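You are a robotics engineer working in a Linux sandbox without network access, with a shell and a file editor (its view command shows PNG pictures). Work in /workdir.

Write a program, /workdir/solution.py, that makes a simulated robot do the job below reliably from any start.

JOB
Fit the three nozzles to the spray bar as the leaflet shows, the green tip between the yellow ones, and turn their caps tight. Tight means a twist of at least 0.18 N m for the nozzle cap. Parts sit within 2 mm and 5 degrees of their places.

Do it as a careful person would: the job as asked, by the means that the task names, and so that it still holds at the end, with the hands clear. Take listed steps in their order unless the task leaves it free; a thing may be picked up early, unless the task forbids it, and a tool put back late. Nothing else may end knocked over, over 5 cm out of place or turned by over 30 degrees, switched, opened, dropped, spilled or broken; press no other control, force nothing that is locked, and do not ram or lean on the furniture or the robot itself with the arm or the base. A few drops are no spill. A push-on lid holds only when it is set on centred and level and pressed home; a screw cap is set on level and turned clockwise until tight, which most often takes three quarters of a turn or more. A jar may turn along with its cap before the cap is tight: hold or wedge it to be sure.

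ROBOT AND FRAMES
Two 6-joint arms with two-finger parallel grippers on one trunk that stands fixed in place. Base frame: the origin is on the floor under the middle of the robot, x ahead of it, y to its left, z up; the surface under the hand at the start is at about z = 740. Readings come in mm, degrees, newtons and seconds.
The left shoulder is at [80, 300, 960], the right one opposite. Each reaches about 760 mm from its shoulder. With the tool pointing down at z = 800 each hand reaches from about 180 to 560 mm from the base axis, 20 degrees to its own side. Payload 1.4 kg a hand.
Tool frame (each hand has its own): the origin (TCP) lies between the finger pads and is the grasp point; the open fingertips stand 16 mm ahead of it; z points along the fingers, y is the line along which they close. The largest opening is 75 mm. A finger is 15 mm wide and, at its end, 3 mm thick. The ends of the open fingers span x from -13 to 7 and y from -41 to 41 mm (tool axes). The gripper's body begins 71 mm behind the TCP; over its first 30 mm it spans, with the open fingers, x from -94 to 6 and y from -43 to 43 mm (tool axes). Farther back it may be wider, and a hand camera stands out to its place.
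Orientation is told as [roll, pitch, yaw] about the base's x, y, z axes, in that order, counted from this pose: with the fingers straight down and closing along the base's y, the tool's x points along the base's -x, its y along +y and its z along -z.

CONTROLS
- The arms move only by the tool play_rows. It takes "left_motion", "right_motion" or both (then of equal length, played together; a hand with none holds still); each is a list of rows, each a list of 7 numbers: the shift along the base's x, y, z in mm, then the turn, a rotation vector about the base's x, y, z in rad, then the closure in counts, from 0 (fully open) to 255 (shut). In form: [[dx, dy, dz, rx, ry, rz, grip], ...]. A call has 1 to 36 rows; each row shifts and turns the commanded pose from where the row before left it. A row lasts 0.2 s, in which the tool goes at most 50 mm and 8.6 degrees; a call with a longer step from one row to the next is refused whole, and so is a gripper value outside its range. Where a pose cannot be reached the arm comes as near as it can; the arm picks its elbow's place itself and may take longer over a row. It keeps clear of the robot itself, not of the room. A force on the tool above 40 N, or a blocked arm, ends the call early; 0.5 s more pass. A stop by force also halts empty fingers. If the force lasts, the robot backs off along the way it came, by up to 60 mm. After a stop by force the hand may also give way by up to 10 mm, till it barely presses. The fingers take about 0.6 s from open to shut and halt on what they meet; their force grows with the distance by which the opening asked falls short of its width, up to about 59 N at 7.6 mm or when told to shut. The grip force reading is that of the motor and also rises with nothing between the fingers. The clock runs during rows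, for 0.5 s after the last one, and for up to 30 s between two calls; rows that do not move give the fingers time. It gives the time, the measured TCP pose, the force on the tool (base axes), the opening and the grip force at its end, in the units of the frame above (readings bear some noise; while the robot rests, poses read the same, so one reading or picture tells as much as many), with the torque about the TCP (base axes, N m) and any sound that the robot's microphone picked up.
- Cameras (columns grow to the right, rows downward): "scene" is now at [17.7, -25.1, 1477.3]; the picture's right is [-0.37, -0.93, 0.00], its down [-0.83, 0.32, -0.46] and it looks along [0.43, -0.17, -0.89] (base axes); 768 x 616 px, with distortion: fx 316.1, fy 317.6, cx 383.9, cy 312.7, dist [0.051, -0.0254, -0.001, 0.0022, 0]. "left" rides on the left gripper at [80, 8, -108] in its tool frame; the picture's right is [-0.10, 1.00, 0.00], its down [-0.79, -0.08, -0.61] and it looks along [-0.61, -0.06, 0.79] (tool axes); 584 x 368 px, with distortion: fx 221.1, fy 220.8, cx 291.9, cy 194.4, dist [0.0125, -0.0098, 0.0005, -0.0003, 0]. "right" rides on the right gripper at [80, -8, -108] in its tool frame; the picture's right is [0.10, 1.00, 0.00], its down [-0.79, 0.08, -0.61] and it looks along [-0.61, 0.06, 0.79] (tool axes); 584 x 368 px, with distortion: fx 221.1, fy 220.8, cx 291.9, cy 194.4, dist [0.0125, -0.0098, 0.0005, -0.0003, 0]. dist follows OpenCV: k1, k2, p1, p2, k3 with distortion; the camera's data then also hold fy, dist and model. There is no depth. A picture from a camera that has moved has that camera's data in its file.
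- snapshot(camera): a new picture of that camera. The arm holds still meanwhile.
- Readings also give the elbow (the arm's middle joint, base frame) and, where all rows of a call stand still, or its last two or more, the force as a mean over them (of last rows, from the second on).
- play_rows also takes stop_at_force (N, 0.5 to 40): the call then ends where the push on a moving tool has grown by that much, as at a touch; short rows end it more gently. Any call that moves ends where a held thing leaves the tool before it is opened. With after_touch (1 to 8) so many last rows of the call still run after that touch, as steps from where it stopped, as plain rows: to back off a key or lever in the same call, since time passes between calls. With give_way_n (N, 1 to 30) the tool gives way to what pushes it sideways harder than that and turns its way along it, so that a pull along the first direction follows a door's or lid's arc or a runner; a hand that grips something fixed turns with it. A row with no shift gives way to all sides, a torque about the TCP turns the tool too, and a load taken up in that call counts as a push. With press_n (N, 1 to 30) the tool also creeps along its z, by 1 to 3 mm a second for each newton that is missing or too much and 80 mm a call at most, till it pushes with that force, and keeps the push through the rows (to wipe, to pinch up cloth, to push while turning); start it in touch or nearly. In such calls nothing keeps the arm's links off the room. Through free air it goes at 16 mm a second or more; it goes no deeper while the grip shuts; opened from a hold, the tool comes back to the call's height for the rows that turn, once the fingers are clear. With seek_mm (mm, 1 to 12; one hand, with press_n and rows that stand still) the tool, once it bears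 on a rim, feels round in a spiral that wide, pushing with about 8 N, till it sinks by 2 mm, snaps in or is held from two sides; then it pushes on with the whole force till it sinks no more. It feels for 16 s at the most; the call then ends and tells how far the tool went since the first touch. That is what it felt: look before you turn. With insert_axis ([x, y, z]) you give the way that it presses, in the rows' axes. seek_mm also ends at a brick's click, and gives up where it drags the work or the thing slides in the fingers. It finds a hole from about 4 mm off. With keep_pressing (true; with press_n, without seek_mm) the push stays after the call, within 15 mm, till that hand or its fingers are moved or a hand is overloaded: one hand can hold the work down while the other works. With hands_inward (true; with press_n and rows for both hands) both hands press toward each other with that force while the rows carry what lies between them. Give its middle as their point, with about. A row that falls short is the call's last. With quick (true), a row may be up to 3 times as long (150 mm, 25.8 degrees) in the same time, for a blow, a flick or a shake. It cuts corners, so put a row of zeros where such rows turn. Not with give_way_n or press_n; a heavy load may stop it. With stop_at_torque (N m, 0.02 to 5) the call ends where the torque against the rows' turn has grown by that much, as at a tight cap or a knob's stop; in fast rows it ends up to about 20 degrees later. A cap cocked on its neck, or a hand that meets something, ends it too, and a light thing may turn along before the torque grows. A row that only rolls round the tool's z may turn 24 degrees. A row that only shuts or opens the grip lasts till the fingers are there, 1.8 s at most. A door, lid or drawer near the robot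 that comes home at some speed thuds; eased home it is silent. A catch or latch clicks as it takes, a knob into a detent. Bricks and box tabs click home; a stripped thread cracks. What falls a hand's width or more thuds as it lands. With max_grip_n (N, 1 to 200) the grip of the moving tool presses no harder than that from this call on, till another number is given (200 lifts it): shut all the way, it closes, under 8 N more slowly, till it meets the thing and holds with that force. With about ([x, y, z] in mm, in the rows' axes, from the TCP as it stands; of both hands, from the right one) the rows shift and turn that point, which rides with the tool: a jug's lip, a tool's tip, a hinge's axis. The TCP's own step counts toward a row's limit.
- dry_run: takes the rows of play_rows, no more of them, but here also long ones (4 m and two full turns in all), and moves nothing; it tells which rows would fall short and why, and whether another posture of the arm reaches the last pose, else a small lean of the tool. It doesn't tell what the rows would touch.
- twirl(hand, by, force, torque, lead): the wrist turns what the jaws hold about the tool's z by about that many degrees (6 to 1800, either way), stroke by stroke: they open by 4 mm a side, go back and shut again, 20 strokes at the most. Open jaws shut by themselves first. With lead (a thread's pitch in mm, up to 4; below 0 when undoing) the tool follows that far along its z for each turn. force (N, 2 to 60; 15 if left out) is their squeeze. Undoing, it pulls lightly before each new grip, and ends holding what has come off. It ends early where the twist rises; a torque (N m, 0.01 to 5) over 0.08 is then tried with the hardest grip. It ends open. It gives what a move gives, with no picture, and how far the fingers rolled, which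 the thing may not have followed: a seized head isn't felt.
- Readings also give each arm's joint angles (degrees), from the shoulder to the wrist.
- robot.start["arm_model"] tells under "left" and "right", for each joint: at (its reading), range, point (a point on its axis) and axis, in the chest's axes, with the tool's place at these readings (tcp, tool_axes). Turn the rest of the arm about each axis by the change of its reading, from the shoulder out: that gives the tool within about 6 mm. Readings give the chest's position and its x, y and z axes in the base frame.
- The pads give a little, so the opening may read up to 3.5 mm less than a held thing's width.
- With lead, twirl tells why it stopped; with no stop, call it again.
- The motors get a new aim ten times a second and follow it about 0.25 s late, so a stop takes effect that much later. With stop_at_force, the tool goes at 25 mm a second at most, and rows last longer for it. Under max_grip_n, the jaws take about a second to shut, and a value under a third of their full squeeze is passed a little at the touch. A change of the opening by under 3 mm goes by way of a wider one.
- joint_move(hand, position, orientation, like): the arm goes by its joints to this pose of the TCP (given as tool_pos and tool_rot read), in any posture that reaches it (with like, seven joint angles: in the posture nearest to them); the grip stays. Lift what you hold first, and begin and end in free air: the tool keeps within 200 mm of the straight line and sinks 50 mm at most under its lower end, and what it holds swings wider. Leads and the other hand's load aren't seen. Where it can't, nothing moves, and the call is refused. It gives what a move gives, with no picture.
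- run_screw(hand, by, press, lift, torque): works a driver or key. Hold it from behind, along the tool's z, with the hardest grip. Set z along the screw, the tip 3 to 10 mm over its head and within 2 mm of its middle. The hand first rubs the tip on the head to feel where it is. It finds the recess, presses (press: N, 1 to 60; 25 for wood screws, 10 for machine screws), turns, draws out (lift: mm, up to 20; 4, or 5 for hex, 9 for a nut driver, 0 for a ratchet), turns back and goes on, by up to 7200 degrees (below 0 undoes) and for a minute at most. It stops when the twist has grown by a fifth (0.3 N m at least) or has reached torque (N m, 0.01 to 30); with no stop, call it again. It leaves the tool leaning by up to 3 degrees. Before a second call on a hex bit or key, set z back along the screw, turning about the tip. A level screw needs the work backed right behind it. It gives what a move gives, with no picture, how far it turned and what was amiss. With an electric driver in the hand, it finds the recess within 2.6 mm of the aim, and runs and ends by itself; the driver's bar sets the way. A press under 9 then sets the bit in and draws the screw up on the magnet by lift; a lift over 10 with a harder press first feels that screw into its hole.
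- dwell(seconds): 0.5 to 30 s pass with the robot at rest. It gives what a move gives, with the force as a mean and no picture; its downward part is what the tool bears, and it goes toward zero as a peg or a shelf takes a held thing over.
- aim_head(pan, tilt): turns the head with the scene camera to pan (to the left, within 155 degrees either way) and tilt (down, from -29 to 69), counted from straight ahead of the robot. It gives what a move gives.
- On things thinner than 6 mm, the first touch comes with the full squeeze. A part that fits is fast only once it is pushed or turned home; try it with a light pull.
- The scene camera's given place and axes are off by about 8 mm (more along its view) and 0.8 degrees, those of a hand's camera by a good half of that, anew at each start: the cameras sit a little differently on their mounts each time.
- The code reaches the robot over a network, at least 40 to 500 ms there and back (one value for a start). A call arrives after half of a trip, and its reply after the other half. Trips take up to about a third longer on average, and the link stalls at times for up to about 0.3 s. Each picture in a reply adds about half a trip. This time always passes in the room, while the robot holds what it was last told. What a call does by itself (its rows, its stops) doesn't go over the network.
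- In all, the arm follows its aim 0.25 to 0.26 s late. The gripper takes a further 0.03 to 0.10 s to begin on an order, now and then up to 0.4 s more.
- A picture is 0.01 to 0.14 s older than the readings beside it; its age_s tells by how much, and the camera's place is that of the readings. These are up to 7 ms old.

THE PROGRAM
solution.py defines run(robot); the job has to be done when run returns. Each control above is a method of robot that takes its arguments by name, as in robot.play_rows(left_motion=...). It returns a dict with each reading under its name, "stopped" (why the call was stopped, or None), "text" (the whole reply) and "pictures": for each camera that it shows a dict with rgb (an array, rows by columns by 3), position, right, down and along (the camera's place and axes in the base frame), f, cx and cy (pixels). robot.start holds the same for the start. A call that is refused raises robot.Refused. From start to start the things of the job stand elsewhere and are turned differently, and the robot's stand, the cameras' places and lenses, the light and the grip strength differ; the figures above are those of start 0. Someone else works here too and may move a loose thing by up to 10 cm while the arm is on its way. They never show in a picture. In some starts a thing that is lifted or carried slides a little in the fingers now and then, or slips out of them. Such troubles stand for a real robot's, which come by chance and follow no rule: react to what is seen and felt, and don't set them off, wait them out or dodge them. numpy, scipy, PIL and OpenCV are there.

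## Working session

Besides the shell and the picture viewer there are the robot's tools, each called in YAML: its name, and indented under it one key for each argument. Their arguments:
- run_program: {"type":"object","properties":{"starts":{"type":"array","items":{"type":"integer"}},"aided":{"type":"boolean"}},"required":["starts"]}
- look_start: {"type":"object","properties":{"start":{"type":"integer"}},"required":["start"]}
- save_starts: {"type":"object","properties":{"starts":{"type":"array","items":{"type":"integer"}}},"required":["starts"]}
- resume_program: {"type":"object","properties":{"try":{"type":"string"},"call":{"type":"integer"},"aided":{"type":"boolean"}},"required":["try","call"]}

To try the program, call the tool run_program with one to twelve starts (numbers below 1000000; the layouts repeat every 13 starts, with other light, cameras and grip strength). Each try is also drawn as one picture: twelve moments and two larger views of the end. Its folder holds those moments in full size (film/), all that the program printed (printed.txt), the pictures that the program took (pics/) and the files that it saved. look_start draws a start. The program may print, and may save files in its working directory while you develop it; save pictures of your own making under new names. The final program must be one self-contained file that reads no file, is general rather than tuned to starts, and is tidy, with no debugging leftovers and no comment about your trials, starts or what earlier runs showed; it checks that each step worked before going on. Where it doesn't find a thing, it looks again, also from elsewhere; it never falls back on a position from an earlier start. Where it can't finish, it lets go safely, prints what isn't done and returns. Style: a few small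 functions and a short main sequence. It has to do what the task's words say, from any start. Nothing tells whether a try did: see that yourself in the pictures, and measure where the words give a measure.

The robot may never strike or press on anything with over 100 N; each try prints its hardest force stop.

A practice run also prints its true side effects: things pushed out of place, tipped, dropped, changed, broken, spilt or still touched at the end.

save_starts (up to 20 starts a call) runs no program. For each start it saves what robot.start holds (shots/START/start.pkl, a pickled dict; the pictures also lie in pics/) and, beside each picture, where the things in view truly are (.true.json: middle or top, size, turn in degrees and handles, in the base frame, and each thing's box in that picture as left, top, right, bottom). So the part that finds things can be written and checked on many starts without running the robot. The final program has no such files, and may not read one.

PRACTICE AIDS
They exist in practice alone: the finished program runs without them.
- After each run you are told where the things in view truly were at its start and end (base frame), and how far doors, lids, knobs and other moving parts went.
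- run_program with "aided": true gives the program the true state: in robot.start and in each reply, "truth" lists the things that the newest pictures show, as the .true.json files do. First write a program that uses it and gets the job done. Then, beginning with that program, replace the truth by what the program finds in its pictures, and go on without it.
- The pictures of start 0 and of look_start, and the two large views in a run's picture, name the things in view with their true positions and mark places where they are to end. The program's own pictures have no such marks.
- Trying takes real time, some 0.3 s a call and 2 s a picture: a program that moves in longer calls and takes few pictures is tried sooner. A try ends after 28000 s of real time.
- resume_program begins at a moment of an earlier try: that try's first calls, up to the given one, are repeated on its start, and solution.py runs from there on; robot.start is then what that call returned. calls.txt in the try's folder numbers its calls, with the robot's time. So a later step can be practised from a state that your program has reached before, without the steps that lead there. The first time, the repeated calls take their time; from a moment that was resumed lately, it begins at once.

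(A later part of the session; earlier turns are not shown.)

run_program:
  starts: [5001,5002,5003,5004,5005,5006,5007,5008,5009,5010,5011,5012]

```text
start 5001: the program ran to its end; ended at 1167 s after 651 calls; force stops 0; side effects: none; picture: runs/035_start5001/film.png
truly, at the start (base frame, mm): blue strainer middle [471.0, 191.0, 753.0], turned -128.0 degrees; yellow nozzle tip middle [527.0, 338.0, 757.0], turned -118.0 degrees; blue strainer middle [492.0, 74.0, 753.0], turned -143.0 degrees; green nozzle tip middle [450.0, 455.0, 749.0], turned -125.0 degrees; blue strainer middle [433.0, 225.0, 753.0], turned -175.0 degrees; yellow nozzle tip middle [504.0, 293.0, 757.0], turned -118.0 degrees; nozzle cap middle [362.0, -269.0, 748.0], turned -112.0 degrees; nozzle cap middle [560.0, -416.0, 748.0], turned 70.0 degrees; nozzle cap middle [496.0, -239.0, 748.0], turned 177.0 degrees; nozzle parts holder middle [555.0, 323.0, 749.0], turned -118.0 degrees
truly, at the end (base frame, mm): yellow nozzle tip middle [540.0, 110.0, 829.0], turned -137.0 degrees; green nozzle tip middle [540.0, 0.0, 829.0], turned -178.0 degrees; yellow nozzle tip middle [540.0, -110.0, 829.0], turned -159.0 degrees; nozzle cap middle [540.0, 0.0, 821.0], turned -117.0 degrees; nozzle cap middle [540.0, -110.0, 821.0], turned 82.0 degrees; nozzle cap middle [540.0, 110.0, 821.0], turned -166.0 degrees; nozzle parts holder middle [555.0, 323.0, 749.0], turned -118.0 degrees
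All three nozzles are fitted and tight.

start 5002: the program ran to its end; ended at 1413 s after 677 calls; force stops 0; side effects: none; picture: runs/035_start5002/film.png
truly, at the start (base frame, mm): blue strainer middle [437.0, 244.0, 753.0], turned 50.0 degrees; yellow nozzle tip middle [493.0, 358.0, 757.0], turned -92.0 degrees; blue strainer middle [468.0, 72.0, 753.0], turned 12.0 degrees; green nozzle tip middle [519.0, 463.0, 747.0], turned -36.0 degrees; blue strainer middle [501.0, 130.0, 753.0], turned 17.0 degrees; yellow nozzle tip middle [375.0, 170.0, 749.0], turned 60.0 degrees; nozzle cap middle [417.0, -171.0, 748.0], turned 51.0 degrees; nozzle cap middle [465.0, -353.0, 748.0], turned 67.0 degrees; nozzle cap middle [637.0, -306.0, 748.0], turned 26.0 degrees; nozzle parts holder middle [525.0, 357.0, 749.0], turned -92.0 degrees
truly, at the end (base frame, mm): yellow nozzle tip middle [540.0, 110.0, 829.0], turned -123.0 degrees; green nozzle tip middle [540.0, 0.0, 829.0], turned -88.0 degrees; yellow nozzle tip middle [540.0, -110.0, 829.0], turned 29.0 degrees; nozzle cap middle [540.0, 110.0, 821.0], turned 51.0 degrees; nozzle cap middle [540.0, -110.0, 821.0], turned 71.0 degrees; nozzle cap middle [540.0, 0.0, 821.0], turned 33.0 degrees; nozzle parts holder middle [525.0, 357.0, 749.0], turned -92.0 degrees
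All three nozzles are fitted and tight.

start 5003: the program ran to its end; ended at 1453 s after 680 calls; force stops 0; side effects: none; picture: runs/035_start5003/film.png
truly, at the start (base frame, mm): blue strainer middle [501.0, 44.0, 753.0], turned -38.0 degrees; yellow nozzle tip middle [534.0, 424.0, 757.0], turned -105.0 degrees; blue strainer middle [436.0, 89.0, 753.0], turned 71.0 degrees; green nozzle tip middle [544.0, 529.0, 747.0], turned -6.0 degrees; blue strainer middle [607.0, 161.0, 753.0], turned 46.0 degrees; yellow nozzle tip middle [505.0, 358.0, 757.0], turned -81.0 degrees; nozzle cap middle [481.0, -109.0, 748.0], turned -104.0 degrees; nozzle cap middle [497.0, -248.0, 748.0], turned -119.0 degrees; nozzle cap middle [629.0, -211.0, 748.0], turned 176.0 degrees; nozzle parts holder middle [565.0, 416.0, 749.0], turned -105.0 degrees
truly, at the end (base frame, mm): yellow nozzle tip middle [540.0, 210.0, 829.0], turned -127.0 degrees; green nozzle tip middle [540.0, 100.0, 829.0], turned -163.0 degrees; yellow nozzle tip middle [540.0, -10.0, 829.0], turned -119.0 degrees; nozzle cap middle [540.0, 210.0, 821.0], turned -89.0 degrees; nozzle cap middle [540.0, -10.0, 821.0], turned -121.0 degrees; nozzle cap middle [540.0, 100.0, 821.0], turned -158.0 degrees; nozzle parts holder middle [564.0, 416.0, 749.0], turned -104.0 degrees
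All three nozzles are fitted and tight.

start 5004: the program ran to its end; ended at 1313 s after 667 calls; force stops 0; side effects: none; picture: runs/035_start5004/film.png
truly, at the start (base frame, mm): blue strainer middle [486.0, -12.0, 753.0], turned -108.0 degrees; yellow nozzle tip middle [405.0, 252.0, 757.0], turned -62.0 degrees; blue strainer middle [628.0, 187.0, 753.0], turned 12.0 degrees; green nozzle tip middle [382.0, 296.0, 757.0], turned -62.0 degrees; blue strainer middle [433.0, -159.0, 753.0], turned 124.0 degrees; yellow nozzle tip middle [468.0, 37.0, 749.0], turned -102.0 degrees; nozzle cap middle [472.0, -384.0, 748.0], turned -106.0 degrees; nozzle cap middle [341.0, -353.0, 748.0], turned 68.0 degrees; nozzle cap middle [673.0, -377.0, 748.0], turned -79.0 degrees; nozzle parts holder middle [433.0, 267.0, 749.0], turned -62.0 degrees; spray bar leaflet middle [714.0, -61.0, 873.0], turned -93.0 degrees
truly, at the end (base frame, mm): yellow nozzle tip middle [540.0, 10.0, 829.0], turned -87.0 degrees; green nozzle tip middle [540.0, -100.0, 829.0], turned -101.0 degrees; yellow nozzle tip middle [540.0, -210.0, 829.0], turned -112.0 degrees; nozzle cap middle [540.0, -210.0, 821.0], turned -102.0 degrees; nozzle cap middle [540.0, 10.0, 821.0], turned 82.0 degrees; nozzle cap middle [540.0, -100.0, 821.0], turned -73.0 degrees; nozzle parts holder middle [433.0, 267.0, 749.0], turned -62.0 degrees
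Setback: the yellow tip is no longer where it was
All three nozzles are fitted and tight.

start 5005: the program ran to its end; ended at 1318 s after 658 calls; force stops 0; side effects: none; picture: runs/035_start5005/film.png
truly, at the start (base frame, mm): blue strainer middle [463.0, -225.0, 753.0], turned 108.0 degrees; yellow nozzle tip middle [541.0, 189.0, 757.0], turned -117.0 degrees; blue strainer middle [420.0, 83.0, 753.0], turned -30.0 degrees; green nozzle tip middle [564.0, 233.0, 757.0], turned -117.0 degrees; blue strainer middle [508.0, -155.0, 753.0], turned 126.0 degrees; yellow nozzle tip middle [492.0, 7.0, 749.0], turned 126.0 degrees; nozzle cap middle [428.0, -500.0, 748.0], turned 152.0 degrees; nozzle cap middle [443.0, -436.0, 748.0], turned -113.0 degrees; nozzle cap middle [619.0, -462.0, 748.0], turned -97.0 degrees; nozzle parts holder middle [570.0, 174.0, 749.0], turned -117.0 degrees
truly, at the end (base frame, mm): yellow nozzle tip middle [540.0, -90.0, 829.0], turned -143.0 degrees; green nozzle tip middle [540.0, -201.0, 829.0], turned -156.0 degrees; yellow nozzle tip middle [541.0, -310.0, 829.0], turned 88.0 degrees; nozzle cap middle [540.0, -310.0, 821.0], turned 160.0 degrees; nozzle cap middle [540.0, -90.0, 821.0], turned -100.0 degrees; nozzle cap middle [540.0, -200.0, 821.0], turned -85.0 degrees
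All three nozzles are fitted and tight.

start 5006: the program ran to its end; ended at 1307 s after 698 calls; force stops 0; side effects: none; picture: runs/035_start5006/film.png
truly, at the start (base frame, mm): blue strainer middle [689.0, 301.0, 753.0], turned 129.0 degrees; yellow nozzle tip middle [461.0, 157.0, 747.0], turned -179.0 degrees; blue strainer middle [380.0, 144.0, 753.0], turned 99.0 degrees; green nozzle tip middle [458.0, 305.0, 757.0], turned -92.0 degrees; blue strainer middle [359.0, -10.0, 753.0], turned -107.0 degrees; yellow nozzle tip middle [492.0, 136.0, 749.0], turned -103.0 degrees; nozzle cap middle [371.0, -334.0, 748.0], turned -83.0 degrees; nozzle cap middle [511.0, -586.0, 748.0], turned 126.0 degrees; nozzle cap middle [458.0, -293.0, 748.0], turned 6.0 degrees; nozzle parts holder middle [488.0, 254.0, 749.0], turned -92.0 degrees
truly, at the end (base frame, mm): yellow nozzle tip middle [540.0, 10.0, 829.0], turned 166.0 degrees; green nozzle tip middle [540.0, -100.0, 829.0], turned -130.0 degrees; yellow nozzle tip middle [540.0, -210.0, 829.0], turned -142.0 degrees; nozzle cap middle [540.0, -100.0, 821.0], turned -79.0 degrees; nozzle cap middle [540.0, -210.0, 821.0], turned 139.0 degrees; nozzle cap middle [540.0, 10.0, 821.0], turned 18.0 degrees; nozzle parts holder middle [488.0, 254.0, 749.0], turned -92.0 degrees
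All three nozzles are fitted and tight.

start 5007: the program ran to its end; ended at 1360 s after 700 calls; force stops 0; side effects: none; picture: runs/035_start5007/film.png
truly, at the start (base frame, mm): blue strainer middle [480.0, 185.0, 753.0], turned -137.0 degrees; yellow nozzle tip middle [581.0, 293.0, 757.0], turned -62.0 degrees; blue strainer middle [663.0, 396.0, 747.0], turned 124.0 degrees; green nozzle tip middle [397.0, 308.0, 749.0], turned 110.0 degrees; blue strainer middle [444.0, 138.0, 753.0], turned 169.0 degrees; yellow nozzle tip middle [604.0, 249.0, 757.0], turned -62.0 degrees; nozzle cap middle [384.0, -278.0, 748.0], turned -95.0 degrees; nozzle cap middle [442.0, -409.0, 748.0], turned -5.0 degrees; nozzle cap middle [470.0, -251.0, 748.0], turned -108.0 degrees
truly, at the end (base frame, mm): yellow nozzle tip middle [540.0, 60.0, 829.0], turned -86.0 degrees; green nozzle tip middle [540.0, -50.0, 829.0], turned 68.0 degrees; yellow nozzle tip middle [540.0, -160.0, 829.0], turned -107.0 degrees; nozzle cap middle [540.0, -50.0, 821.0], turned -97.0 degrees; nozzle cap middle [540.0, -160.0, 821.0], turned 4.0 degrees; nozzle cap middle [540.0, 60.0, 821.0], turned -106.0 degrees; nozzle parts holder middle [608.0, 309.0, 749.0], turned -62.0 degrees
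All three nozzles are fitted and tight.

start 5008: the program ran to its end; ended at 1329 s after 635 calls; force stops 0; side effects: none; picture: runs/035_start5008/film.png
truly, at the start (base frame, mm): blue strainer middle [491.0, -55.0, 753.0], turned 43.0 degrees; yellow nozzle tip middle [562.0, 206.0, 757.0], turned -93.0 degrees; blue strainer middle [686.0, 26.0, 753.0], turned -42.0 degrees; green nozzle tip middle [379.0, 170.0, 749.0], turned -147.0 degrees; blue strainer middle [474.0, -132.0, 753.0], turned -155.0 degrees; yellow nozzle tip middle [493.0, -15.0, 749.0], turned -91.0 degrees; nozzle cap middle [397.0, -440.0, 748.0], turned -97.0 degrees; nozzle cap middle [609.0, -596.0, 748.0], turned -124.0 degrees; nozzle cap middle [458.0, -362.0, 748.0], turned 81.0 degrees; spray bar leaflet middle [710.0, -286.0, 873.0], turned -82.0 degrees; nozzle parts holder middle [594.0, 204.0, 749.0], turned -93.0 degrees
truly, at the end (base frame, mm): yellow nozzle tip middle [540.0, -40.0, 829.0], turned -114.0 degrees; green nozzle tip middle [540.0, -150.0, 829.0], turned 175.0 degrees; yellow nozzle tip middle [540.0, -260.0, 829.0], turned -106.0 degrees; nozzle cap middle [540.0, -150.0, 821.0], turned -87.0 degrees; nozzle cap middle [540.0, -260.0, 821.0], turned -107.0 degrees; nozzle cap middle [540.0, -40.0, 821.0], turned 97.0 degrees
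All three nozzles are fitted and tight.

start 5009: the program ran to its end; ended at 1527 s after 805 calls; force stops 2, the hardest at 40 N; side effects: none; picture: runs/035_start5009/film.png
truly, at the start (base frame, mm): blue strainer middle [627.0, 8.0, 753.0], turned 45.0 degrees; yellow nozzle tip middle [353.0, 98.0, 757.0], turned -155.0 degrees; blue strainer middle [512.0, 285.0, 753.0], turned -42.0 degrees; green nozzle tip middle [414.0, 331.0, 749.0], turned -85.0 degrees; blue strainer middle [580.0, -37.0, 753.0], turned -22.0 degrees; yellow nozzle tip middle [360.0, 45.0, 757.0], turned -10.0 degrees; nozzle cap middle [429.0, -427.0, 748.0], turned 22.0 degrees; nozzle cap middle [369.0, -491.0, 748.0], turned 12.0 degrees; nozzle cap middle [532.0, -402.0, 748.0], turned -95.0 degrees; nozzle parts holder middle [372.0, 124.0, 749.0], turned -74.0 degrees
truly, at the end (base frame, mm): yellow nozzle tip middle [540.0, 10.0, 829.0], turned 180.0 degrees; green nozzle tip middle [541.0, -100.0, 829.0], turned -125.0 degrees; yellow nozzle tip middle [540.0, -210.0, 829.0], turned -56.0 degrees; nozzle cap middle [540.0, -100.0, 821.0], turned 42.0 degrees; nozzle cap middle [540.0, -210.0, 821.0], turned 23.0 degrees; nozzle cap middle [540.0, 10.0, 821.0], turned -67.0 degrees
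Setback: the blue strainer is no longer where it was
Setback: the right arm did not get there: stopped in row 9 (right hand): the force on the tool passed its limit at 40 N (the readings are from after the stop); the commanded pose is now the measured one
Setback: the right arm did not get there: stopped in row 9 (right hand): the force on the tool passed its limit at 40 N (the readings are from after the stop); the commanded pose is now the measured one
All three nozzles are fitted and tight.

start 5010: the program ran to its end; ended at 1200 s after 646 calls; force stops 0; side effects: none; picture: runs/035_start5010/film.png
truly, at the start (base frame, mm): blue strainer middle [507.0, 160.0, 759.0], turned -177.0 degrees; yellow nozzle tip middle [362.0, 246.0, 757.0], turned -87.0 degrees; blue strainer middle [400.0, 111.0, 753.0], turned 164.0 degrees; green nozzle tip middle [363.0, 444.0, 749.0], turned 89.0 degrees; blue strainer middle [506.0, 47.0, 753.0], turned -171.0 degrees; yellow nozzle tip middle [349.0, 186.0, 759.0], turned 60.0 degrees; nozzle cap middle [377.0, -248.0, 748.0], turned -15.0 degrees; nozzle cap middle [385.0, -381.0, 748.0], turned 27.0 degrees; nozzle cap middle [452.0, -195.0, 748.0], turned 18.0 degrees; nozzle parts holder middle [394.0, 248.0, 749.0], turned -87.0 degrees; spray bar leaflet middle [715.0, -102.0, 873.0], turned -84.0 degrees
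truly, at the end (base frame, mm): yellow nozzle tip middle [540.0, 110.0, 829.0], turned -104.0 degrees; green nozzle tip middle [540.0, 0.0, 829.0], turned 35.0 degrees; yellow nozzle tip middle [540.0, -110.0, 829.0], turned 21.0 degrees; nozzle cap middle [540.0, 0.0, 821.0], turned -13.0 degrees; nozzle cap middle [540.0, -110.0, 821.0], turned 44.0 degrees; nozzle cap middle [540.0, 110.0, 821.0], turned 28.0 degrees; nozzle parts holder middle [394.0, 248.0, 749.0], turned -87.0 degrees
All three nozzles are fitted and tight.

start 5011: the program ran to its end; ended at 1254 s after 661 calls; force stops 0; side effects: none; picture: runs/035_start5011/film.png
truly, at the start (base frame, mm): blue strainer middle [502.0, -27.0, 753.0], turned -96.0 degrees; yellow nozzle tip middle [536.0, 252.0, 757.0], turned -99.0 degrees; blue strainer middle [453.0, -155.0, 753.0], turned -83.0 degrees; green nozzle tip middle [382.0, 313.0, 749.0], turned 74.0 degrees; blue strainer middle [454.0, 277.0, 753.0], turned 95.0 degrees; yellow nozzle tip middle [331.0, 74.0, 749.0], turned -35.0 degrees; nozzle cap middle [369.0, -235.0, 748.0], turned -18.0 degrees; nozzle cap middle [631.0, -482.0, 748.0], turned 8.0 degrees; nozzle cap middle [623.0, -256.0, 748.0], turned -31.0 degrees; nozzle parts holder middle [568.0, 247.0, 749.0], turned -99.0 degrees
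truly, at the end (base frame, mm): yellow nozzle tip middle [540.0, 9.0, 829.0], turned -124.0 degrees; green nozzle tip middle [540.0, -100.0, 829.0], turned 37.0 degrees; yellow nozzle tip middle [540.0, -211.0, 829.0], turned -81.0 degrees; nozzle cap middle [540.0, 10.0, 821.0], turned -12.0 degrees; nozzle cap middle [540.0, -210.0, 821.0], turned 9.0 degrees; nozzle cap middle [540.0, -100.0, 821.0], turned -58.0 degrees
All three nozzles are fitted and tight.

start 5012: the program ran to its end; ended at 1305 s after 702 calls; force stops 0; side effects: none; picture: runs/035_start5012/film.png
truly, at the start (base frame, mm): blue strainer middle [383.0, 17.0, 753.0], turned 43.0 degrees; yellow nozzle tip middle [535.0, 341.0, 757.0], turned -108.0 degrees; blue strainer middle [311.0, 232.0, 753.0], turned 171.0 degrees; green nozzle tip middle [340.0, 363.0, 749.0], turned -122.0 degrees; blue strainer middle [480.0, -111.0, 753.0], turned -86.0 degrees; yellow nozzle tip middle [520.0, 294.0, 757.0], turned -108.0 degrees; nozzle cap middle [471.0, -285.0, 748.0], turned -101.0 degrees; nozzle cap middle [558.0, -468.0, 748.0], turned -99.0 degrees; nozzle cap middle [436.0, -378.0, 748.0], turned -116.0 degrees; nozzle parts holder middle [566.0, 331.0, 749.0], turned -108.0 degrees
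truly, at the end (base frame, mm): yellow nozzle tip middle [540.0, 60.0, 829.0], turned -142.0 degrees; green nozzle tip middle [540.0, -50.0, 829.0], turned -178.0 degrees; yellow nozzle tip middle [540.0, -160.0, 829.0], turned -154.0 degrees; nozzle cap middle [540.0, 60.0, 821.0], turned -92.0 degrees; nozzle cap middle [540.0, -160.0, 821.0], turned -95.0 degrees; nozzle cap middle [540.0, -50.0, 821.0], turned -98.0 degrees; nozzle parts holder middle [565.0, 331.0, 749.0], turned -108.0 degrees
All three nozzles are fitted and tight.
```

```bash
cd /workdir; cmp solution.py dev/final_035.txt && echo same; wc solution.py; ls runs | tail -15; cat runs/035_start5009/printed.txt; ls runs/035_start5009 runs/035_start5009/pics | head -100
```

```text
same
 1623 10452 81117 solution.py
034_start60
034_start68
034_start73
035_start5001
035_start5002
035_start5003
035_start5004
035_start5005
035_start5006
035_start5007
035_start5008
035_start5009
035_start5010
035_start5011
035_start5012
Setback: the blue strainer is no longer where it was
Setback: the right arm did not get there: stopped in row 9 (right hand): the force on the tool passed its limit at 40 N (the readings are from after the stop); the commanded pose is now the measured one
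Setback: the right arm did not get there: stopped in row 9 (right hand): the force on the tool passed its limit at 40 N (the readings are from after the stop); the commanded pose is now the measured one
All three nozzles are fitted and tight.
runs/035_start5009:
calls.txt
film
film.png
pics
printed.txt
solution.py

runs/035_start5009/pics:
000_left.json
000_left.png
000_right.json
000_right.png
000_scene.json
000_scene.png
007_scene.json
007_scene.png
010_left.json
010_left.png
013_left.json
013_left.png
015_left.json
015_left.png
018_left.json
018_left.png
020_left.json
020_left.png
023_left.json
023_left.png
025_left.json
025_left.png
028_left.json
028_left.png
030_left.json
030_left.png
033_left.json
033_left.png
038_right.json
038_right.png
040_right.json
040_right.png
043_right.json
043_right.png
045_right.json
045_right.png
048_right.json
048_right.png
050_right.json
050_right.png
053_right.json
053_right.png
055_right.json
055_right.png
058_right.json
058_right.png
060_right.json
060_right.png
064_scene.json
064_scene.png
068_left.json
068_left.png
070_left.json
070_left.png
074_left.json
074_left.png
078_left.json
078_left.png
081_left.json
081_left.png
089_right.json
089_right.png
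090_left.json
090_left.png
091_right.json
091_right.png
095_left.json
095_left.png
096_right.json
096_right.png
105_left.json
105_left.png
106_right.json
106_right.png
113_scene.json
113_scene.png
117_right.json
117_right.png
119_right.json
119_right.png
125_left.json
125_left.png
132_scene.json
132_scene.png
135_right.json
135_right.png
138_right.json
138_right.png
141_right.json
141_right.png
145_right.json
```

```bash
cd /workdir; cat solution.py | head -420
```

```text
"""Fit strainers, tips and caps to the spray bar and turn the caps tight.

Lengths are in mm and angles in radians unless a name says degrees. Poses are 4 x 4 matrices.
The arms' readings are off by several degrees, so both arms are calibrated against the bar with
their own cameras, and every grasp and insertion is guided by outlines fitted to the pictures.
"""
import copy
import itertools
from dataclasses import dataclass, replace

import cv2
import numpy as np
from scipy.optimize import least_squares
from scipy.spatial.transform import Rotation

X, Y, Z = np.eye(3)
DEG = np.pi / 180
DOWN = np.diag([-1.0, 1.0, -1.0])      # the tool's axes with the fingers straight down
TABLE = 740.0
SOCKET_TOP = TABLE + 83.5
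SOCKET_Y = (110.0, 0.0, -110.0)        # along the bar, from its middle socket
THREAD_PITCH = 2.0


class Trouble(Exception):
    """A step did not work out; the caller looks again and retries."""


# ---------------------------------------------------------------- geometry

def unit(v):
    return v / np.maximum(np.linalg.norm(v, axis=-1, keepdims=True), 1e-12)


def rot(vector):
    return Rotation.from_rotvec(np.reshape(vector, (-1, 3))).as_matrix().reshape(np.shape(vector) + (3,))


def rotvec(R):
    return Rotation.from_matrix(R).as_rotvec()


def frame(p=(0, 0, 0), R=np.eye(3)):
    p, R = np.asarray(p, float), np.asarray(R, float)
    T = np.zeros(np.broadcast_shapes(p.shape[:-1], R.shape[:-2]) + (4, 4))
    T[..., :3, :3], T[..., :3, 3], T[..., 3, 3] = R, p, 1
    return T


def inv(T):
    return np.linalg.inv(T)


def apply(T, points):
    return np.asarray(points, float) @ T[:3, :3].T + T[:3, 3]


def shifted(T, by):
    return frame(T[..., :3, 3] + by, T[..., :3, :3])


def turned(T, vector, about):
    R = rot(vector)
    return frame(about + R @ (T[:3, 3] - about), R @ T[:3, :3])


def nudged(T, step):
    return frame(T[:3, 3] + step[:3], rot(step[3:]) @ T[:3, :3])


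def gap(T, T0):
    """The step that nudges T0 onto T."""
    return np.r_[T[:3, 3] - T0[:3, 3], rotvec(T[:3, :3] @ T0[:3, :3].T)]


def swing(a, b):
    """The shortest turn that takes direction a to direction b."""
    a, b = unit(np.asarray(a, float)), unit(np.asarray(b, float))
    axis = np.cross(a, b)
    if np.linalg.norm(axis) < 1e-6:
        axis = np.cross(a, X if abs(a[0]) < 0.9 else Y)
    return unit(axis) * np.arccos(np.clip(a @ b, -1, 1))


def lever(arm):
    """Carries a small step (shift, turn) of a body to its point `arm` away."""
    A = np.eye(6)
    A[:3, 3:] = np.cross(np.eye(3), arm).T
    return A


def spread(mm, degrees):
    return np.diag(np.r_[np.broadcast_to(mm, 3), np.broadcast_to(degrees, 3) * DEG] ** 2)


def heading(yaw, tilt):
    """The tool's axes when it faces along yaw with its fingers tilted forward from straight down."""
    yaw, tilt = np.broadcast_arrays(yaw, tilt)
    return Rotation.from_euler("yz", np.stack([-tilt, yaw], -1)).as_matrix() @ DOWN


def yaw_of(tool):
    return np.arctan2(-tool[0, 1], tool[1, 1])


# ---------------------------------------------------------------- shapes and their outlines

class Shape:
    """A solid made of rods (start, end, radius at each) and boxes (low, high corner).

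    Its outline consists of the rods' flanks and of rims (centre, axis, radius); spots are
    circles on its surface, bounded by +1 (the shape's colour inside) or -1 (outside).
    """

    def __init__(self, flanks, rims=(), spots=(), rods=(), boxes=(), pitch=1.3):
        self.flanks = [(np.array(a, float), np.array(b, float), ra, rb) for a, b, ra, rb in flanks]
        self.rods = self.flanks + [(np.array(a, float), np.array(b, float), r, r) for a, b, r in rods]
        self.boxes, self.pitch = np.array(boxes, float), pitch
        circles = []
        for centre, axis, radius, *sign in list(rims) + list(spots):
            count = int(np.clip(6.3 * radius / pitch, 16, 44))
            out = rot(np.outer(np.arange(count) * 2 * np.pi / count, axis)) @ unit(np.cross(axis, (1, 2, 3)))
            circles.append(np.c_[centre + radius * out, out, np.tile(np.r_[axis, sum(sign)], (count, 1))])
        self.circles = np.vstack(circles)

    def crossed(self, points, eye, behind=False, shrink=0.35):
        """Whether the solid lies between each point and the eye (or anywhere on that line)."""
        way, first = eye - points, -np.inf if behind else 0.0
        hit = np.zeros(len(points), bool)

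        def slab(origin, step, low, high):
            step = np.where(np.abs(step) < 1e-9, 1e-9, step)
            return np.sort([(low - origin) / step, (high - origin) / step], axis=0)

        for a, b, ra, rb in self.rods:
            length, axis = np.linalg.norm(b - a), unit(b - a)
            height, climb = (points - a) @ axis, way @ axis
            o, d = points - a - np.outer(height, axis), way - np.outer(climb, axis)
            A, B = (d * d).sum(1) + 1e-9, (o * d).sum(1)
            square = B * B - A * ((o * o).sum(1) - (min(ra, rb) - shrink) ** 2)
            root = np.sqrt(np.maximum(square, 0))
            enter, leave = slab(height, climb, shrink, length - shrink)
            enter, leave = np.maximum(enter, (-B - root) / A), np.minimum(leave, (-B + root) / A)
            hit |= (square > 0) & (np.maximum(enter, first) < np.minimum(leave, 1))
        for low, high in self.boxes:
            enter, leave = slab(points, way, low, high)
            hit |= np.maximum(enter.max(1), first) < np.minimum(leave.min(1), 1)
        return hit

    def outline(self, eye):
        """Points, tangents and outward directions of the edges that are seen from the eye."""
        P, out, axis, sign = np.split(self.circles, [3, 6, 9], axis=1)
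        face, flank, spot = ((eye - P) * axis).sum(1) > 0, ((eye - P) * out).sum(1) > 0, sign[:, 0] != 0
        edges = np.c_[P, np.cross(axis, out), np.where(sign != 0, out * sign, out + axis)]
        spots, edges = edges[spot & face], [edges[~spot & (face != flank)]]
        for a, b, ra, rb in self.flanks:
            length, axis = np.linalg.norm(b - a), unit(b - a)
            height = (eye - a) @ axis
            radial = eye - a - height * axis
            cosine = (ra + (rb - ra) * height / length) / max(np.linalg.norm(radial), 1e-6)
            count = int(np.clip(length / self.pitch, 2, 22))
            for side in (1, -1) if abs(cosine) < 0.98 else ():
                out = cosine * unit(radial) + side * np.sqrt(1 - cosine ** 2) * np.cross(axis, unit(radial))
                p0, p1 = a + ra * out, b + rb * out
                along = (np.arange(count)[:, None] + 0.5) / count
                edges.append(np.c_[p0 + along * (p1 - p0), np.tile(np.r_[unit(p1 - p0), out], (count, 1))])
        edges = np.vstack(edges)
        edges = edges[~self.crossed(edges[:, :3] + 0.3 * edges[:, 6:], eye, behind=True)]
        return np.split(np.vstack([edges, spots[~self.crossed(spots[:, :3], eye)]]), 3, axis=1)


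def bar_shape(open_sockets=(True, True, True)):
    """The spray bar; its origin is the middle of the centre socket's mouth."""
    flanks = [((0, a, -49), (0, b, -49), 11.5, 11.5)
              for a, b in ((-198, -182), (-155, -129), (-91, -19), (19, 91), (129, 155), (182, 198))]
    flanks += [((0, 201 * s, -49), (0, 213.4 * s, -49), 14, 14) for s in (1, -1)]
    boxes = [((-18, y - 11, -83.5), (18, y + 11, -31)) for y in (168, -168)]
    rims, spots, rods = [((0, -213.9, -49), -Y, 13.7)], [], [((0, -200, -49), (0, 200, -49), 11.5)]
    for y, is_open in zip(SOCKET_Y, open_sockets):
        flanks += [((0, y, -29), (0, y, -12), 12.27, 12.27), ((0, y, -11), (0, y, -0.6), 12.53, 12.53),
                   ((-18, y, -49.45), (-29.2, y, -49.45), 10.54, 10.54)]
        rods += [((0, y, -34), (0, y, 0), 11.5), ((0, y, -49.45), (-30.2, y, -49.45), 10)]
        rims += [((0, y, -0.3), Z, 12.24), ((-29.7, y, -49.45), -X, 10.24)]
        spots += [((0, y, 0), Z, 8.76, 1)] * is_open
        boxes += [((-15, y - 16, -64), (15, y + 16, -33))]
    return Shape(flanks, rims, spots, rods, boxes, pitch=2.5)


def lathe(*pieces, spots=()):
    """A part turned about z from pieces (low, high, radius at each); its origin is its foot."""
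    rims = [(h * Z, s * Z, r) for low, high, r0, r1 in pieces for h, s, r in ((low, -1, r0), (high, 1, r1))]
    return Shape([(low * Z, high * Z, r0, r1) for low, high, r0, r1 in pieces], rims, spots)


@dataclass(eq=False)
class Kind:
    """A kind of part: what it looks like, and how it is held and seated."""

    name: str
    shape: Shape
    hue: tuple          # the bounds of its redness and of its blueness
    tint: tuple         # the mix of red, green and blue that makes it stand out
    height: float
    radius: float
    lying: float        # how far its axis is from upright when it lies
    steady: float       # how far it may lean and still settle upright
    pinch: float        # how far above its foot the fingers end when it stands
    waist: float        # where along its axis it is pinched when it does not stand
    depth: float        # its foot's height over the socket's mouth when it is let go ...
    seat: float         # ... and in the end

    @property
    def opening(self):
        return 2 * self.radius + 18


STRAINER = Kind("blue strainer", lathe((0, 20, 6, 6), (20, 24.4, 6.4, 6.4), (24.4, 26, 8.4, 8.4),
                                       spots=[(26 * Z, Z, 3.9, -1)]),
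                hue=((-0.8, 0.6), (0.25, 9)), tint=(0, -1, 1), height=26.3, radius=8.5,
                lying=84 * DEG, steady=12 * DEG, pinch=16.5, waist=13, depth=-11, seat=-30.6)
YELLOW = Kind("yellow tip", lathe((0, 4.3, 8.3, 8.3), (4.3, 15.2, 5.85, 5.65), (15.2, 17.2, 5.65, 4)),
              hue=((0.25, 1.2), (-9, -0.42)), tint=(0, 1, -1), height=18.4, radius=8.5,
              lying=102 * DEG, steady=33 * DEG, pinch=7.5, waist=12, depth=-4, seat=-4)
GREEN = replace(YELLOW, name="green tip", hue=((-9, 0), (-9, -0.26)))
CAP = Kind("cap", lathe((0, 14.4, 16.4, 16.9)),
           hue=((1, 9), (-0.42, 0.6)), tint=(1, -1, 0), height=14.8, radius=17,
           lying=90 * DEG, steady=25 * DEG, pinch=3, waist=7.4, depth=-5, seat=-10)
KINDS = (STRAINER, YELLOW, GREEN, CAP)
STEPS = ((STRAINER, STRAINER, STRAINER), (YELLOW, GREEN, YELLOW), (CAP, CAP, CAP))      # as on the leaflet
BAR_TINT = (1, -2, 0)


# ---------------------------------------------------------------- pictures

class View:
    """A picture with the pose of its camera and a mask of what the gripper hides."""

    def __init__(self, picture):
        self.rgb = picture["rgb"].astype(np.float32)
        axes = np.array([picture["right"], picture["down"], picture["along"]]).T
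        self.pose = frame(picture["position"], rot(rotvec(axes)))
        self.focal = np.array([picture["f"], picture.get("fy", picture["f"])])
        self.centre = np.array([picture["cx"], picture["cy"]])
        self.dist = np.array(picture.get("dist", np.zeros(5)), float)
        self.hidden = np.zeros(self.rgb.shape[:2], bool)
        self.table, self.placed = np.zeros(3), False

    def colours(self):
        """Each pixel's redness, blueness and brightness, counted from the table's."""
        red, green, blue = np.moveaxis(np.log(cv2.GaussianBlur(self.rgb, (0, 0), 0.8) + 10), -1, 0)
        return np.float32(np.dstack([red - green, blue - green, green]) - self.table)

    def mask(self, kind):
        hue, (low, high) = self.colours()[..., :2], np.transpose(kind.hue)
        return ((hue > low) & (hue < high)).all(-1) & ~self.hidden

    def coverage(self, kind, points):
        """How much of the hull of these points has this kind's colour."""
        hull = self.shadow([points]) & ~self.hidden
        return self.mask(kind)[hull].sum() / max(hull.sum(), 1)

    def blobs(self, kind, ignored=()):
        """The patches that have this kind's colour, as arrays of pixels, the largest first."""
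        mask = self.mask(kind) & ~self.shadow(ignored)
        count, labels = cv2.connectedComponents(cv2.dilate(mask.astype(np.uint8), np.ones((3, 3), np.uint8)))
        pixels, labels = np.argwhere(mask)[:, ::-1], labels[mask]
        return sorted((pixels[labels == k] for k in range(1, count)), key=len, reverse=True)

    @property
    def eye(self):
        return self.pose[:3, 3]

    def local(self, points):
        return (points - self.eye) @ self.pose[:3, :3]

    def project(self, points):
        Q = self.local(points)
        x, y = np.moveaxis(np.clip(Q[..., :2] / np.maximum(Q[..., 2:], 1e-3), -1.8, 1.8), -1, 0)
        r = x * x + y * y
        k1, k2, p1, p2, k3 = self.dist
        gain = 1 + r * (k1 + r * (k2 + r * k3))
        return self.centre + self.focal * np.stack([x * gain + 2 * p1 * x * y + p2 * (r + 2 * x * x),
                                                    y * gain + 2 * p2 * x * y + p1 * (r + 2 * y * y)], -1)

    def rays(self, pixels):
        K = np.array([[self.focal[0], 0, self.centre[0]], [0, self.focal[1], self.centre[1]], [0, 0, 1]])
        flat = cv2.undistortPoints(np.array(pixels, float).reshape(-1, 1, 2), K, self.dist).reshape(-1, 2)
        return unit(np.c_[flat, np.ones(len(flat))] @ self.pose[:3, :3].T)

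    def on_level(self, pixel, z):
        ray = self.rays(pixel)[0]
        return self.eye + ray * (z - self.eye[2]) / min(ray[2], -1e-3)

    def sees(self, points, margin=2):
        uv = self.project(points)
        inside = ((uv > margin) & (uv < np.array(self.hidden.shape[::-1]) - 1 - margin)).all(-1)
        at = np.where(inside[..., None], uv, 0).round().astype(int)
        return inside & (self.local(points)[..., 2] > 15) & ~self.hidden[at[..., 1], at[..., 0]]

    def sample(self, image, points):
        uv = self.project(points).astype(np.float32)
        return cv2.remap(image, uv.reshape(len(uv), -1, 2), None, cv2.INTER_LINEAR).reshape(
            uv.shape[:-1] + image.shape[2:])

    def shadow(self, hulls):
        """A mask of the convex hulls of these sets of points, with a small margin."""
        mask = np.zeros(self.hidden.shape, np.uint8)
        for points in hulls:
            points = points[self.local(points)[:, 2] > 5]
            if len(points):
                cv2.fillConvexPoly(mask, cv2.convexHull(self.project(points).round().astype(np.int32)), 1)
        return cv2.dilate(mask, np.ones((5, 5), np.uint8)) > 0


def seen_outline(view, shape, pose, others=()):
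    """The visible outline's points in the room, their pixels and their outward normals there."""
    P, tangent, out = shape.outline(apply(inv(pose), view.eye))
    P = apply(pose, P)
    seen = view.sees(P)
    for other, at in others:
        seen &= ~other.crossed(apply(inv(at), P), apply(inv(at), view.eye), shrink=-1.0)
    P, tangent, out = P[seen], tangent[seen] @ pose[:3, :3].T, out[seen] @ pose[:3, :3].T
    uv = view.project(P)
    normal = unit((view.project(P + 0.1 * tangent) - uv)[:, ::-1] * [1, -1])
    return P, uv, normal * np.sign(((view.project(P + 0.1 * out) - uv) * normal).sum(1))[:, None]


def find_edges(image, uv, normal, reach):
    """How far along each normal the image falls most steeply, and how clear that edge is (0 to 1)."""
    steps = np.arange(-reach - 2, reach + 2.01, 0.5)
    grid, across = uv[:, None] + steps[:, None] * normal[:, None], normal[:, None, ::-1] * [1, -1]
    profile = sum(cv2.remap(image, (grid + k * across).astype(np.float32), None, cv2.INTER_CUBIC,
                            borderMode=cv2.BORDER_REPLICATE) for k in (-0.8, 0, 0.8)) / 3
    taps = np.arange(-2, 2.01, 0.5)
    taps = -taps * np.exp(-taps ** 2 / 1.28)
    fall = cv2.filter2D(profile, -1, np.float32([taps / taps[taps > 0].sum()]))[:, 3:-3]
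    before, here, after, steps = fall[:, :-2], fall[:, 1:-1], fall[:, 2:], steps[4:-4]
    merit = ((here >= before) & (here > after)) * np.sqrt(np.maximum(here, 0)) * np.exp(-0.5 * (steps / reach) ** 2)
    best = np.arange(len(uv)), merit.argmax(1)
    a, b, c = before[best], here[best], after[best]
    offset = steps[best[1]] + 0.5 * np.clip(0.5 * (a - c) / np.minimum(a - 2 * b + c, -1e-6), -1, 1)
    return offset, np.clip(b / 8 - 0.5, 0, 1) * (merit[best] > 0)


class Fit:
    """A fitted pose, its covariance, and how much of the outline met an edge (a count, a share)."""

    def __init__(self, pose, cov, met=0.0, share=0.0):
        self.pose, self.cov, self.met, self.share = pose, cov, met, share


def fit_outline(shape, tint, views, prior, cov, start=None, others=(), reaches=(6, 4, 3, 2, 2)):
    """Moves the shape until its outline lies on the edges in all views.

    Blur makes outlines look a little wider or narrower, so each view has that as an unknown too.
    """
    pose, size = prior if start is None else start, 6 + len(views)
    images = [view.rgb @ np.float32(tint) for view in views]
    weight = np.eye(size) / 0.3 ** 2
    weight[:6, :6] = np.linalg.inv(cov)
    for reach in reaches:
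        rows = []
        for k, (view, image) in enumerate(zip(views, images)):
            P, uv, normal = seen_outline(view, shape, pose, others)
            if len(P):
                Q = view.local(P)
                m = normal * view.focal / Q[:, 2:]
                push = np.c_[m, -(m * Q[:, :2]).sum(1) / Q[:, 2]] @ view.pose[:3, :3].T
                rows.append(np.c_[push, np.cross(P - pose[:3, 3], push), np.tile(np.eye(len(views))[k], (len(P), 1)),
                                  np.transpose(find_edges(image, uv, normal, reach))])
        if not rows:
            return Fit(prior, cov)
        rows = np.vstack(rows)
        J, offset, clear = rows[:, :-2], rows[:, -2], rows[:, -1]
        pull, step = weight @ np.r_[gap(pose, prior), np.zeros(len(views))], np.zeros(size)
        for scale in np.maximum(reach / np.array([2, 3, 3]), 0.7):
            w = clear / (1 + ((offset - J @ step) / scale) ** 2) ** 2 / max(reach / 3, 0.8) ** 2
            H = J.T @ (J * w[:, None]) + weight
            step = np.linalg.solve(H, J.T @ (w * offset) - pull)
        pose = nudged(pose, step[:6])
    met = clear * (np.abs(offset - J @ step) < 0.9)
    return Fit(pose, np.linalg.inv(H)[:6, :6], met.sum(), met.mean())


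def search_outline(shape, tint, view, prior, cov, span, others=(), ranges=(1,), rolls=(0,)):
    """Like fit_outline, for a shape that may lie `span` pixels off, nearer or farther, and turned in the picture."""
    image = cv2.GaussianBlur(view.rgb @ np.float32(tint), (0, 0), 1.5)
    slope = np.array(np.gradient(image))[::-1]
    slope = np.pad(slope / (np.hypot(*slope) + 4) * ~view.hidden, ((0, 0), (span, span), (span, span)))
    guesses = []
    for scale, roll in itertools.product(ranges, rolls):
        pose = turned(shifted(prior, (prior[:3, 3] - view.eye) * (scale - 1)), roll * view.pose[:3, 2], view.eye)
        _, uv, normal = seen_outline(view, shape, pose, others)
        votes = np.zeros((2 * span + 1,) * 2)
        for (u, v), n in zip(uv.round().astype(int), normal):
            patch = slope[:, v:v + 2 * span + 1, u:u + 2 * span + 1]
            votes += np.maximum(-n[0] * patch[0] - n[1] * patch[1], 0) ** 3
        for _ in range(3 if len(uv) else 0):
            v, u = np.unravel_index(votes.argmax(), votes.shape)
            turn = swing(*view.rays([uv.mean(0), uv.mean(0) + (u - span, v - span)]))
            guesses.append((votes[v, u], turned(pose, turn, view.eye)))
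            votes[max(v - 5, 0):v + 6, max(u - 5, 0):u + 6] = 0
    guesses = sorted(guesses, key=lambda guess: -guess[0])[:len(ranges) + len(rolls)]
    fits = [fit_outline(shape, tint, [view], prior, cov, start, others, (8, 6, 4, 3, 2, 2)) for _, start in guesses]
    return max(fits, key=lambda fit: fit.met, default=Fit(prior, cov))


def find_fingertips(view, guesses):
    """The pixels of the two dark fingers' ends near the guessed ones, or None if the table behind them is not bare."""
    green, colours = cv2.GaussianBlur(view.rgb[..., 1], (0, 0), 0.6), view.colours()
    up = unit((guesses[1] - guesses[0])[::-1] * [1, -1])
    up, ends = -up * np.sign(up[1]), []
    for guess in guesses:
        u, v = (guess - (34, 28)).round().astype(int)
        window = np.s_[v:v + 68, u:u + 68]
        patch = cv2.resize(green[window], None, fx=8, fy=8, interpolation=cv2.INTER_CUBIC)
        dark, table = np.percentile(patch, 4), np.median(patch[:160])
        labels = cv2.connectedComponents((patch < 0.42 * dark + 0.58 * table).astype(np.uint8))[1]
        finger = np.bincount(labels[-1], minlength=2)[1:].argmax() + 1
        pixels = (np.argwhere(labels == finger)[:, ::-1] + 0.5) / 8 - 0.5 + (u, v)
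```

```bash
cd /workdir; grep -n -i -E "stop|force" runs/035_start5009/calls.txt | cut -c1-260 | head -20; echo; sed -n 108,160p runs/035_start5009/calls.txt | cut -c1-220; ls runs/035_start5009/pics | grep png | tr '\n' ' '
```

```text
108 192.4 s aim_head
109 192.5 s snapshot
110 195.7 s play_rows
111 200.2 s play_rows
112 200.3 s snapshot
113 203.4 s play_rows
114 203.5 s snapshot
115 208.6 s play_rows
116 211.1 s play_rows
117 211.2 s snapshot
118 212.6 s play_rows
119 214.4 s play_rows
120 214.5 s snapshot
121 216.1 s play_rows
122 218.3 s play_rows
123 218.4 s snapshot
124 220.2 s play_rows
125 222.4 s play_rows
126 222.6 s snapshot
127 224.3 s play_rows
128 226.1 s play_rows
129 228.8 s play_rows
130 231.2 s play_rows
131 236.7 s play_rows
132 236.8 s snapshot
133 237.2 s snapshot
134 237.6 s snapshot
135 239.0 s play_rows
136 240.9 s play_rows
137 241.0 s snapshot
138 241.4 s snapshot
139 242.7 s play_rows
140 244.5 s play_rows
141 245.5 s play_rows
142 247.6 s play_rows
143 248.6 s play_rows
144 250.6 s play_rows
145 252.1 s play_rows
146 254.9 s play_rows
147 255.8 s play_rows
148 257.0 s play_rows
149 258.8 s play_rows
150 258.9 s snapshot
151 259.3 s snapshot
152 264.9 s play_rows
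153 265.8 s joint_move
154 269.9 s play_rows
155 270.7 s joint_move
156 271.8 s aim_head
157 271.9 s snapshot
158 275.4 s play_rows
159 279.6 s play_rows
160 279.8 s snapshot
000_left.png 000_right.png 000_scene.png 007_scene.png 010_left.png 013_left.png 015_left.png 018_left.png 020_left.png 023_left.png 025_left.png 028_left.png 030_left.png 033_left.png 038_right.png 040_right.png 043_right.png 045_right.png 048_right.png 050_right.png 053_right.png 055_right.png 058_right.png 060_right.png 064_scene.png 068_left.png 070_left.png 074_left.png 078_left.png 081_left.png 089_right.png 090_left.png 091_right.png 095_left.png 096_right.png 105_left.png 106_right.png 113_scene.png 117_right.png 119_right.png 125_left.png 132_scene.png 135_right.png 138_right.png 141_right.png 145_right.png 148_right.png 151_right.png 158_left.png 159_right.png 160_left.png 164_right.png 165_left.png 178_right.png 179_left.png 186_scene.png 189_right.png 191_right.png 195_right.png 198_right.png 201_right.png 204_right.png 208_right.png 221_scene.png 224_right.png 226_right.png 230_right.png 233_right.png 236_right.png 239_right.png 242_right.png 246_right.png 256_scene.png 259_right.png 261_right.png 265_right.png 268_right.png 271_right.png 274_right.png 277_right.png 287_scene.png 290_right.png 292_right.png 295_right.png 299_right.png 302_right.png 305_right.png 308_right.png 311_right.png 325_scene.png 328_right.png 330_right.png 333_right.png 336_right.png 339_right.png 346_left.png 347_right.png 348_left.png 351_right.png 352_left.png 363_right.png 364_left.png 370_scene.png 373_left.png 375_left.png 380_right.png 383_right.png 387_right.png 393_left.png 394_right.png 395_left.png 398_right.png 399_left.png 408_right.png 409_left.png 415_scene.png 418_left.png 420_left.png 423_left.png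 426_left.png 429_left.png 436_right.png 437_left.png 438_right.png 441_left.png 442_right.png 448_left.png 449_right.png 452_left.png 453_right.png 464_left.png 465_right.png 471_scene.png 474_left.png 476_left.png 481_right.png 484_right.png 487_right.png 490_right.png 497_left.png 498_right.png 499_left.png 502_right.png 503_left.png 511_right.png 512_left.png 515_right.png 516_left.png 529_right.png 530_left.png 536_scene.png 539_right.png 541_right.png 544_right.png 547_right.png 550_right.png 556_left.png 557_right.png 558_left.png 561_right.png 562_left.png 571_right.png 572_left.png 578_scene.png 581_right.png 583_right.png 586_right.png 589_right.png 592_right.png 598_left.png 599_right.png 600_left.png 603_right.png 604_left.png 613_right.png 614_left.png 620_scene.png 623_right.png 625_right.png 628_right.png 631_right.png 634_right.png 637_right.png 643_left.png 644_right.png 645_left.png 648_right.png 649_left.png 658_right.png 659_left.png 664_left.png 666_left.png 722_left.png 724_left.png 729_right.png 731_right.png 790_right.png 792_right.png 796_right.png 798_right.png 856_right.png 859_right.png 
```

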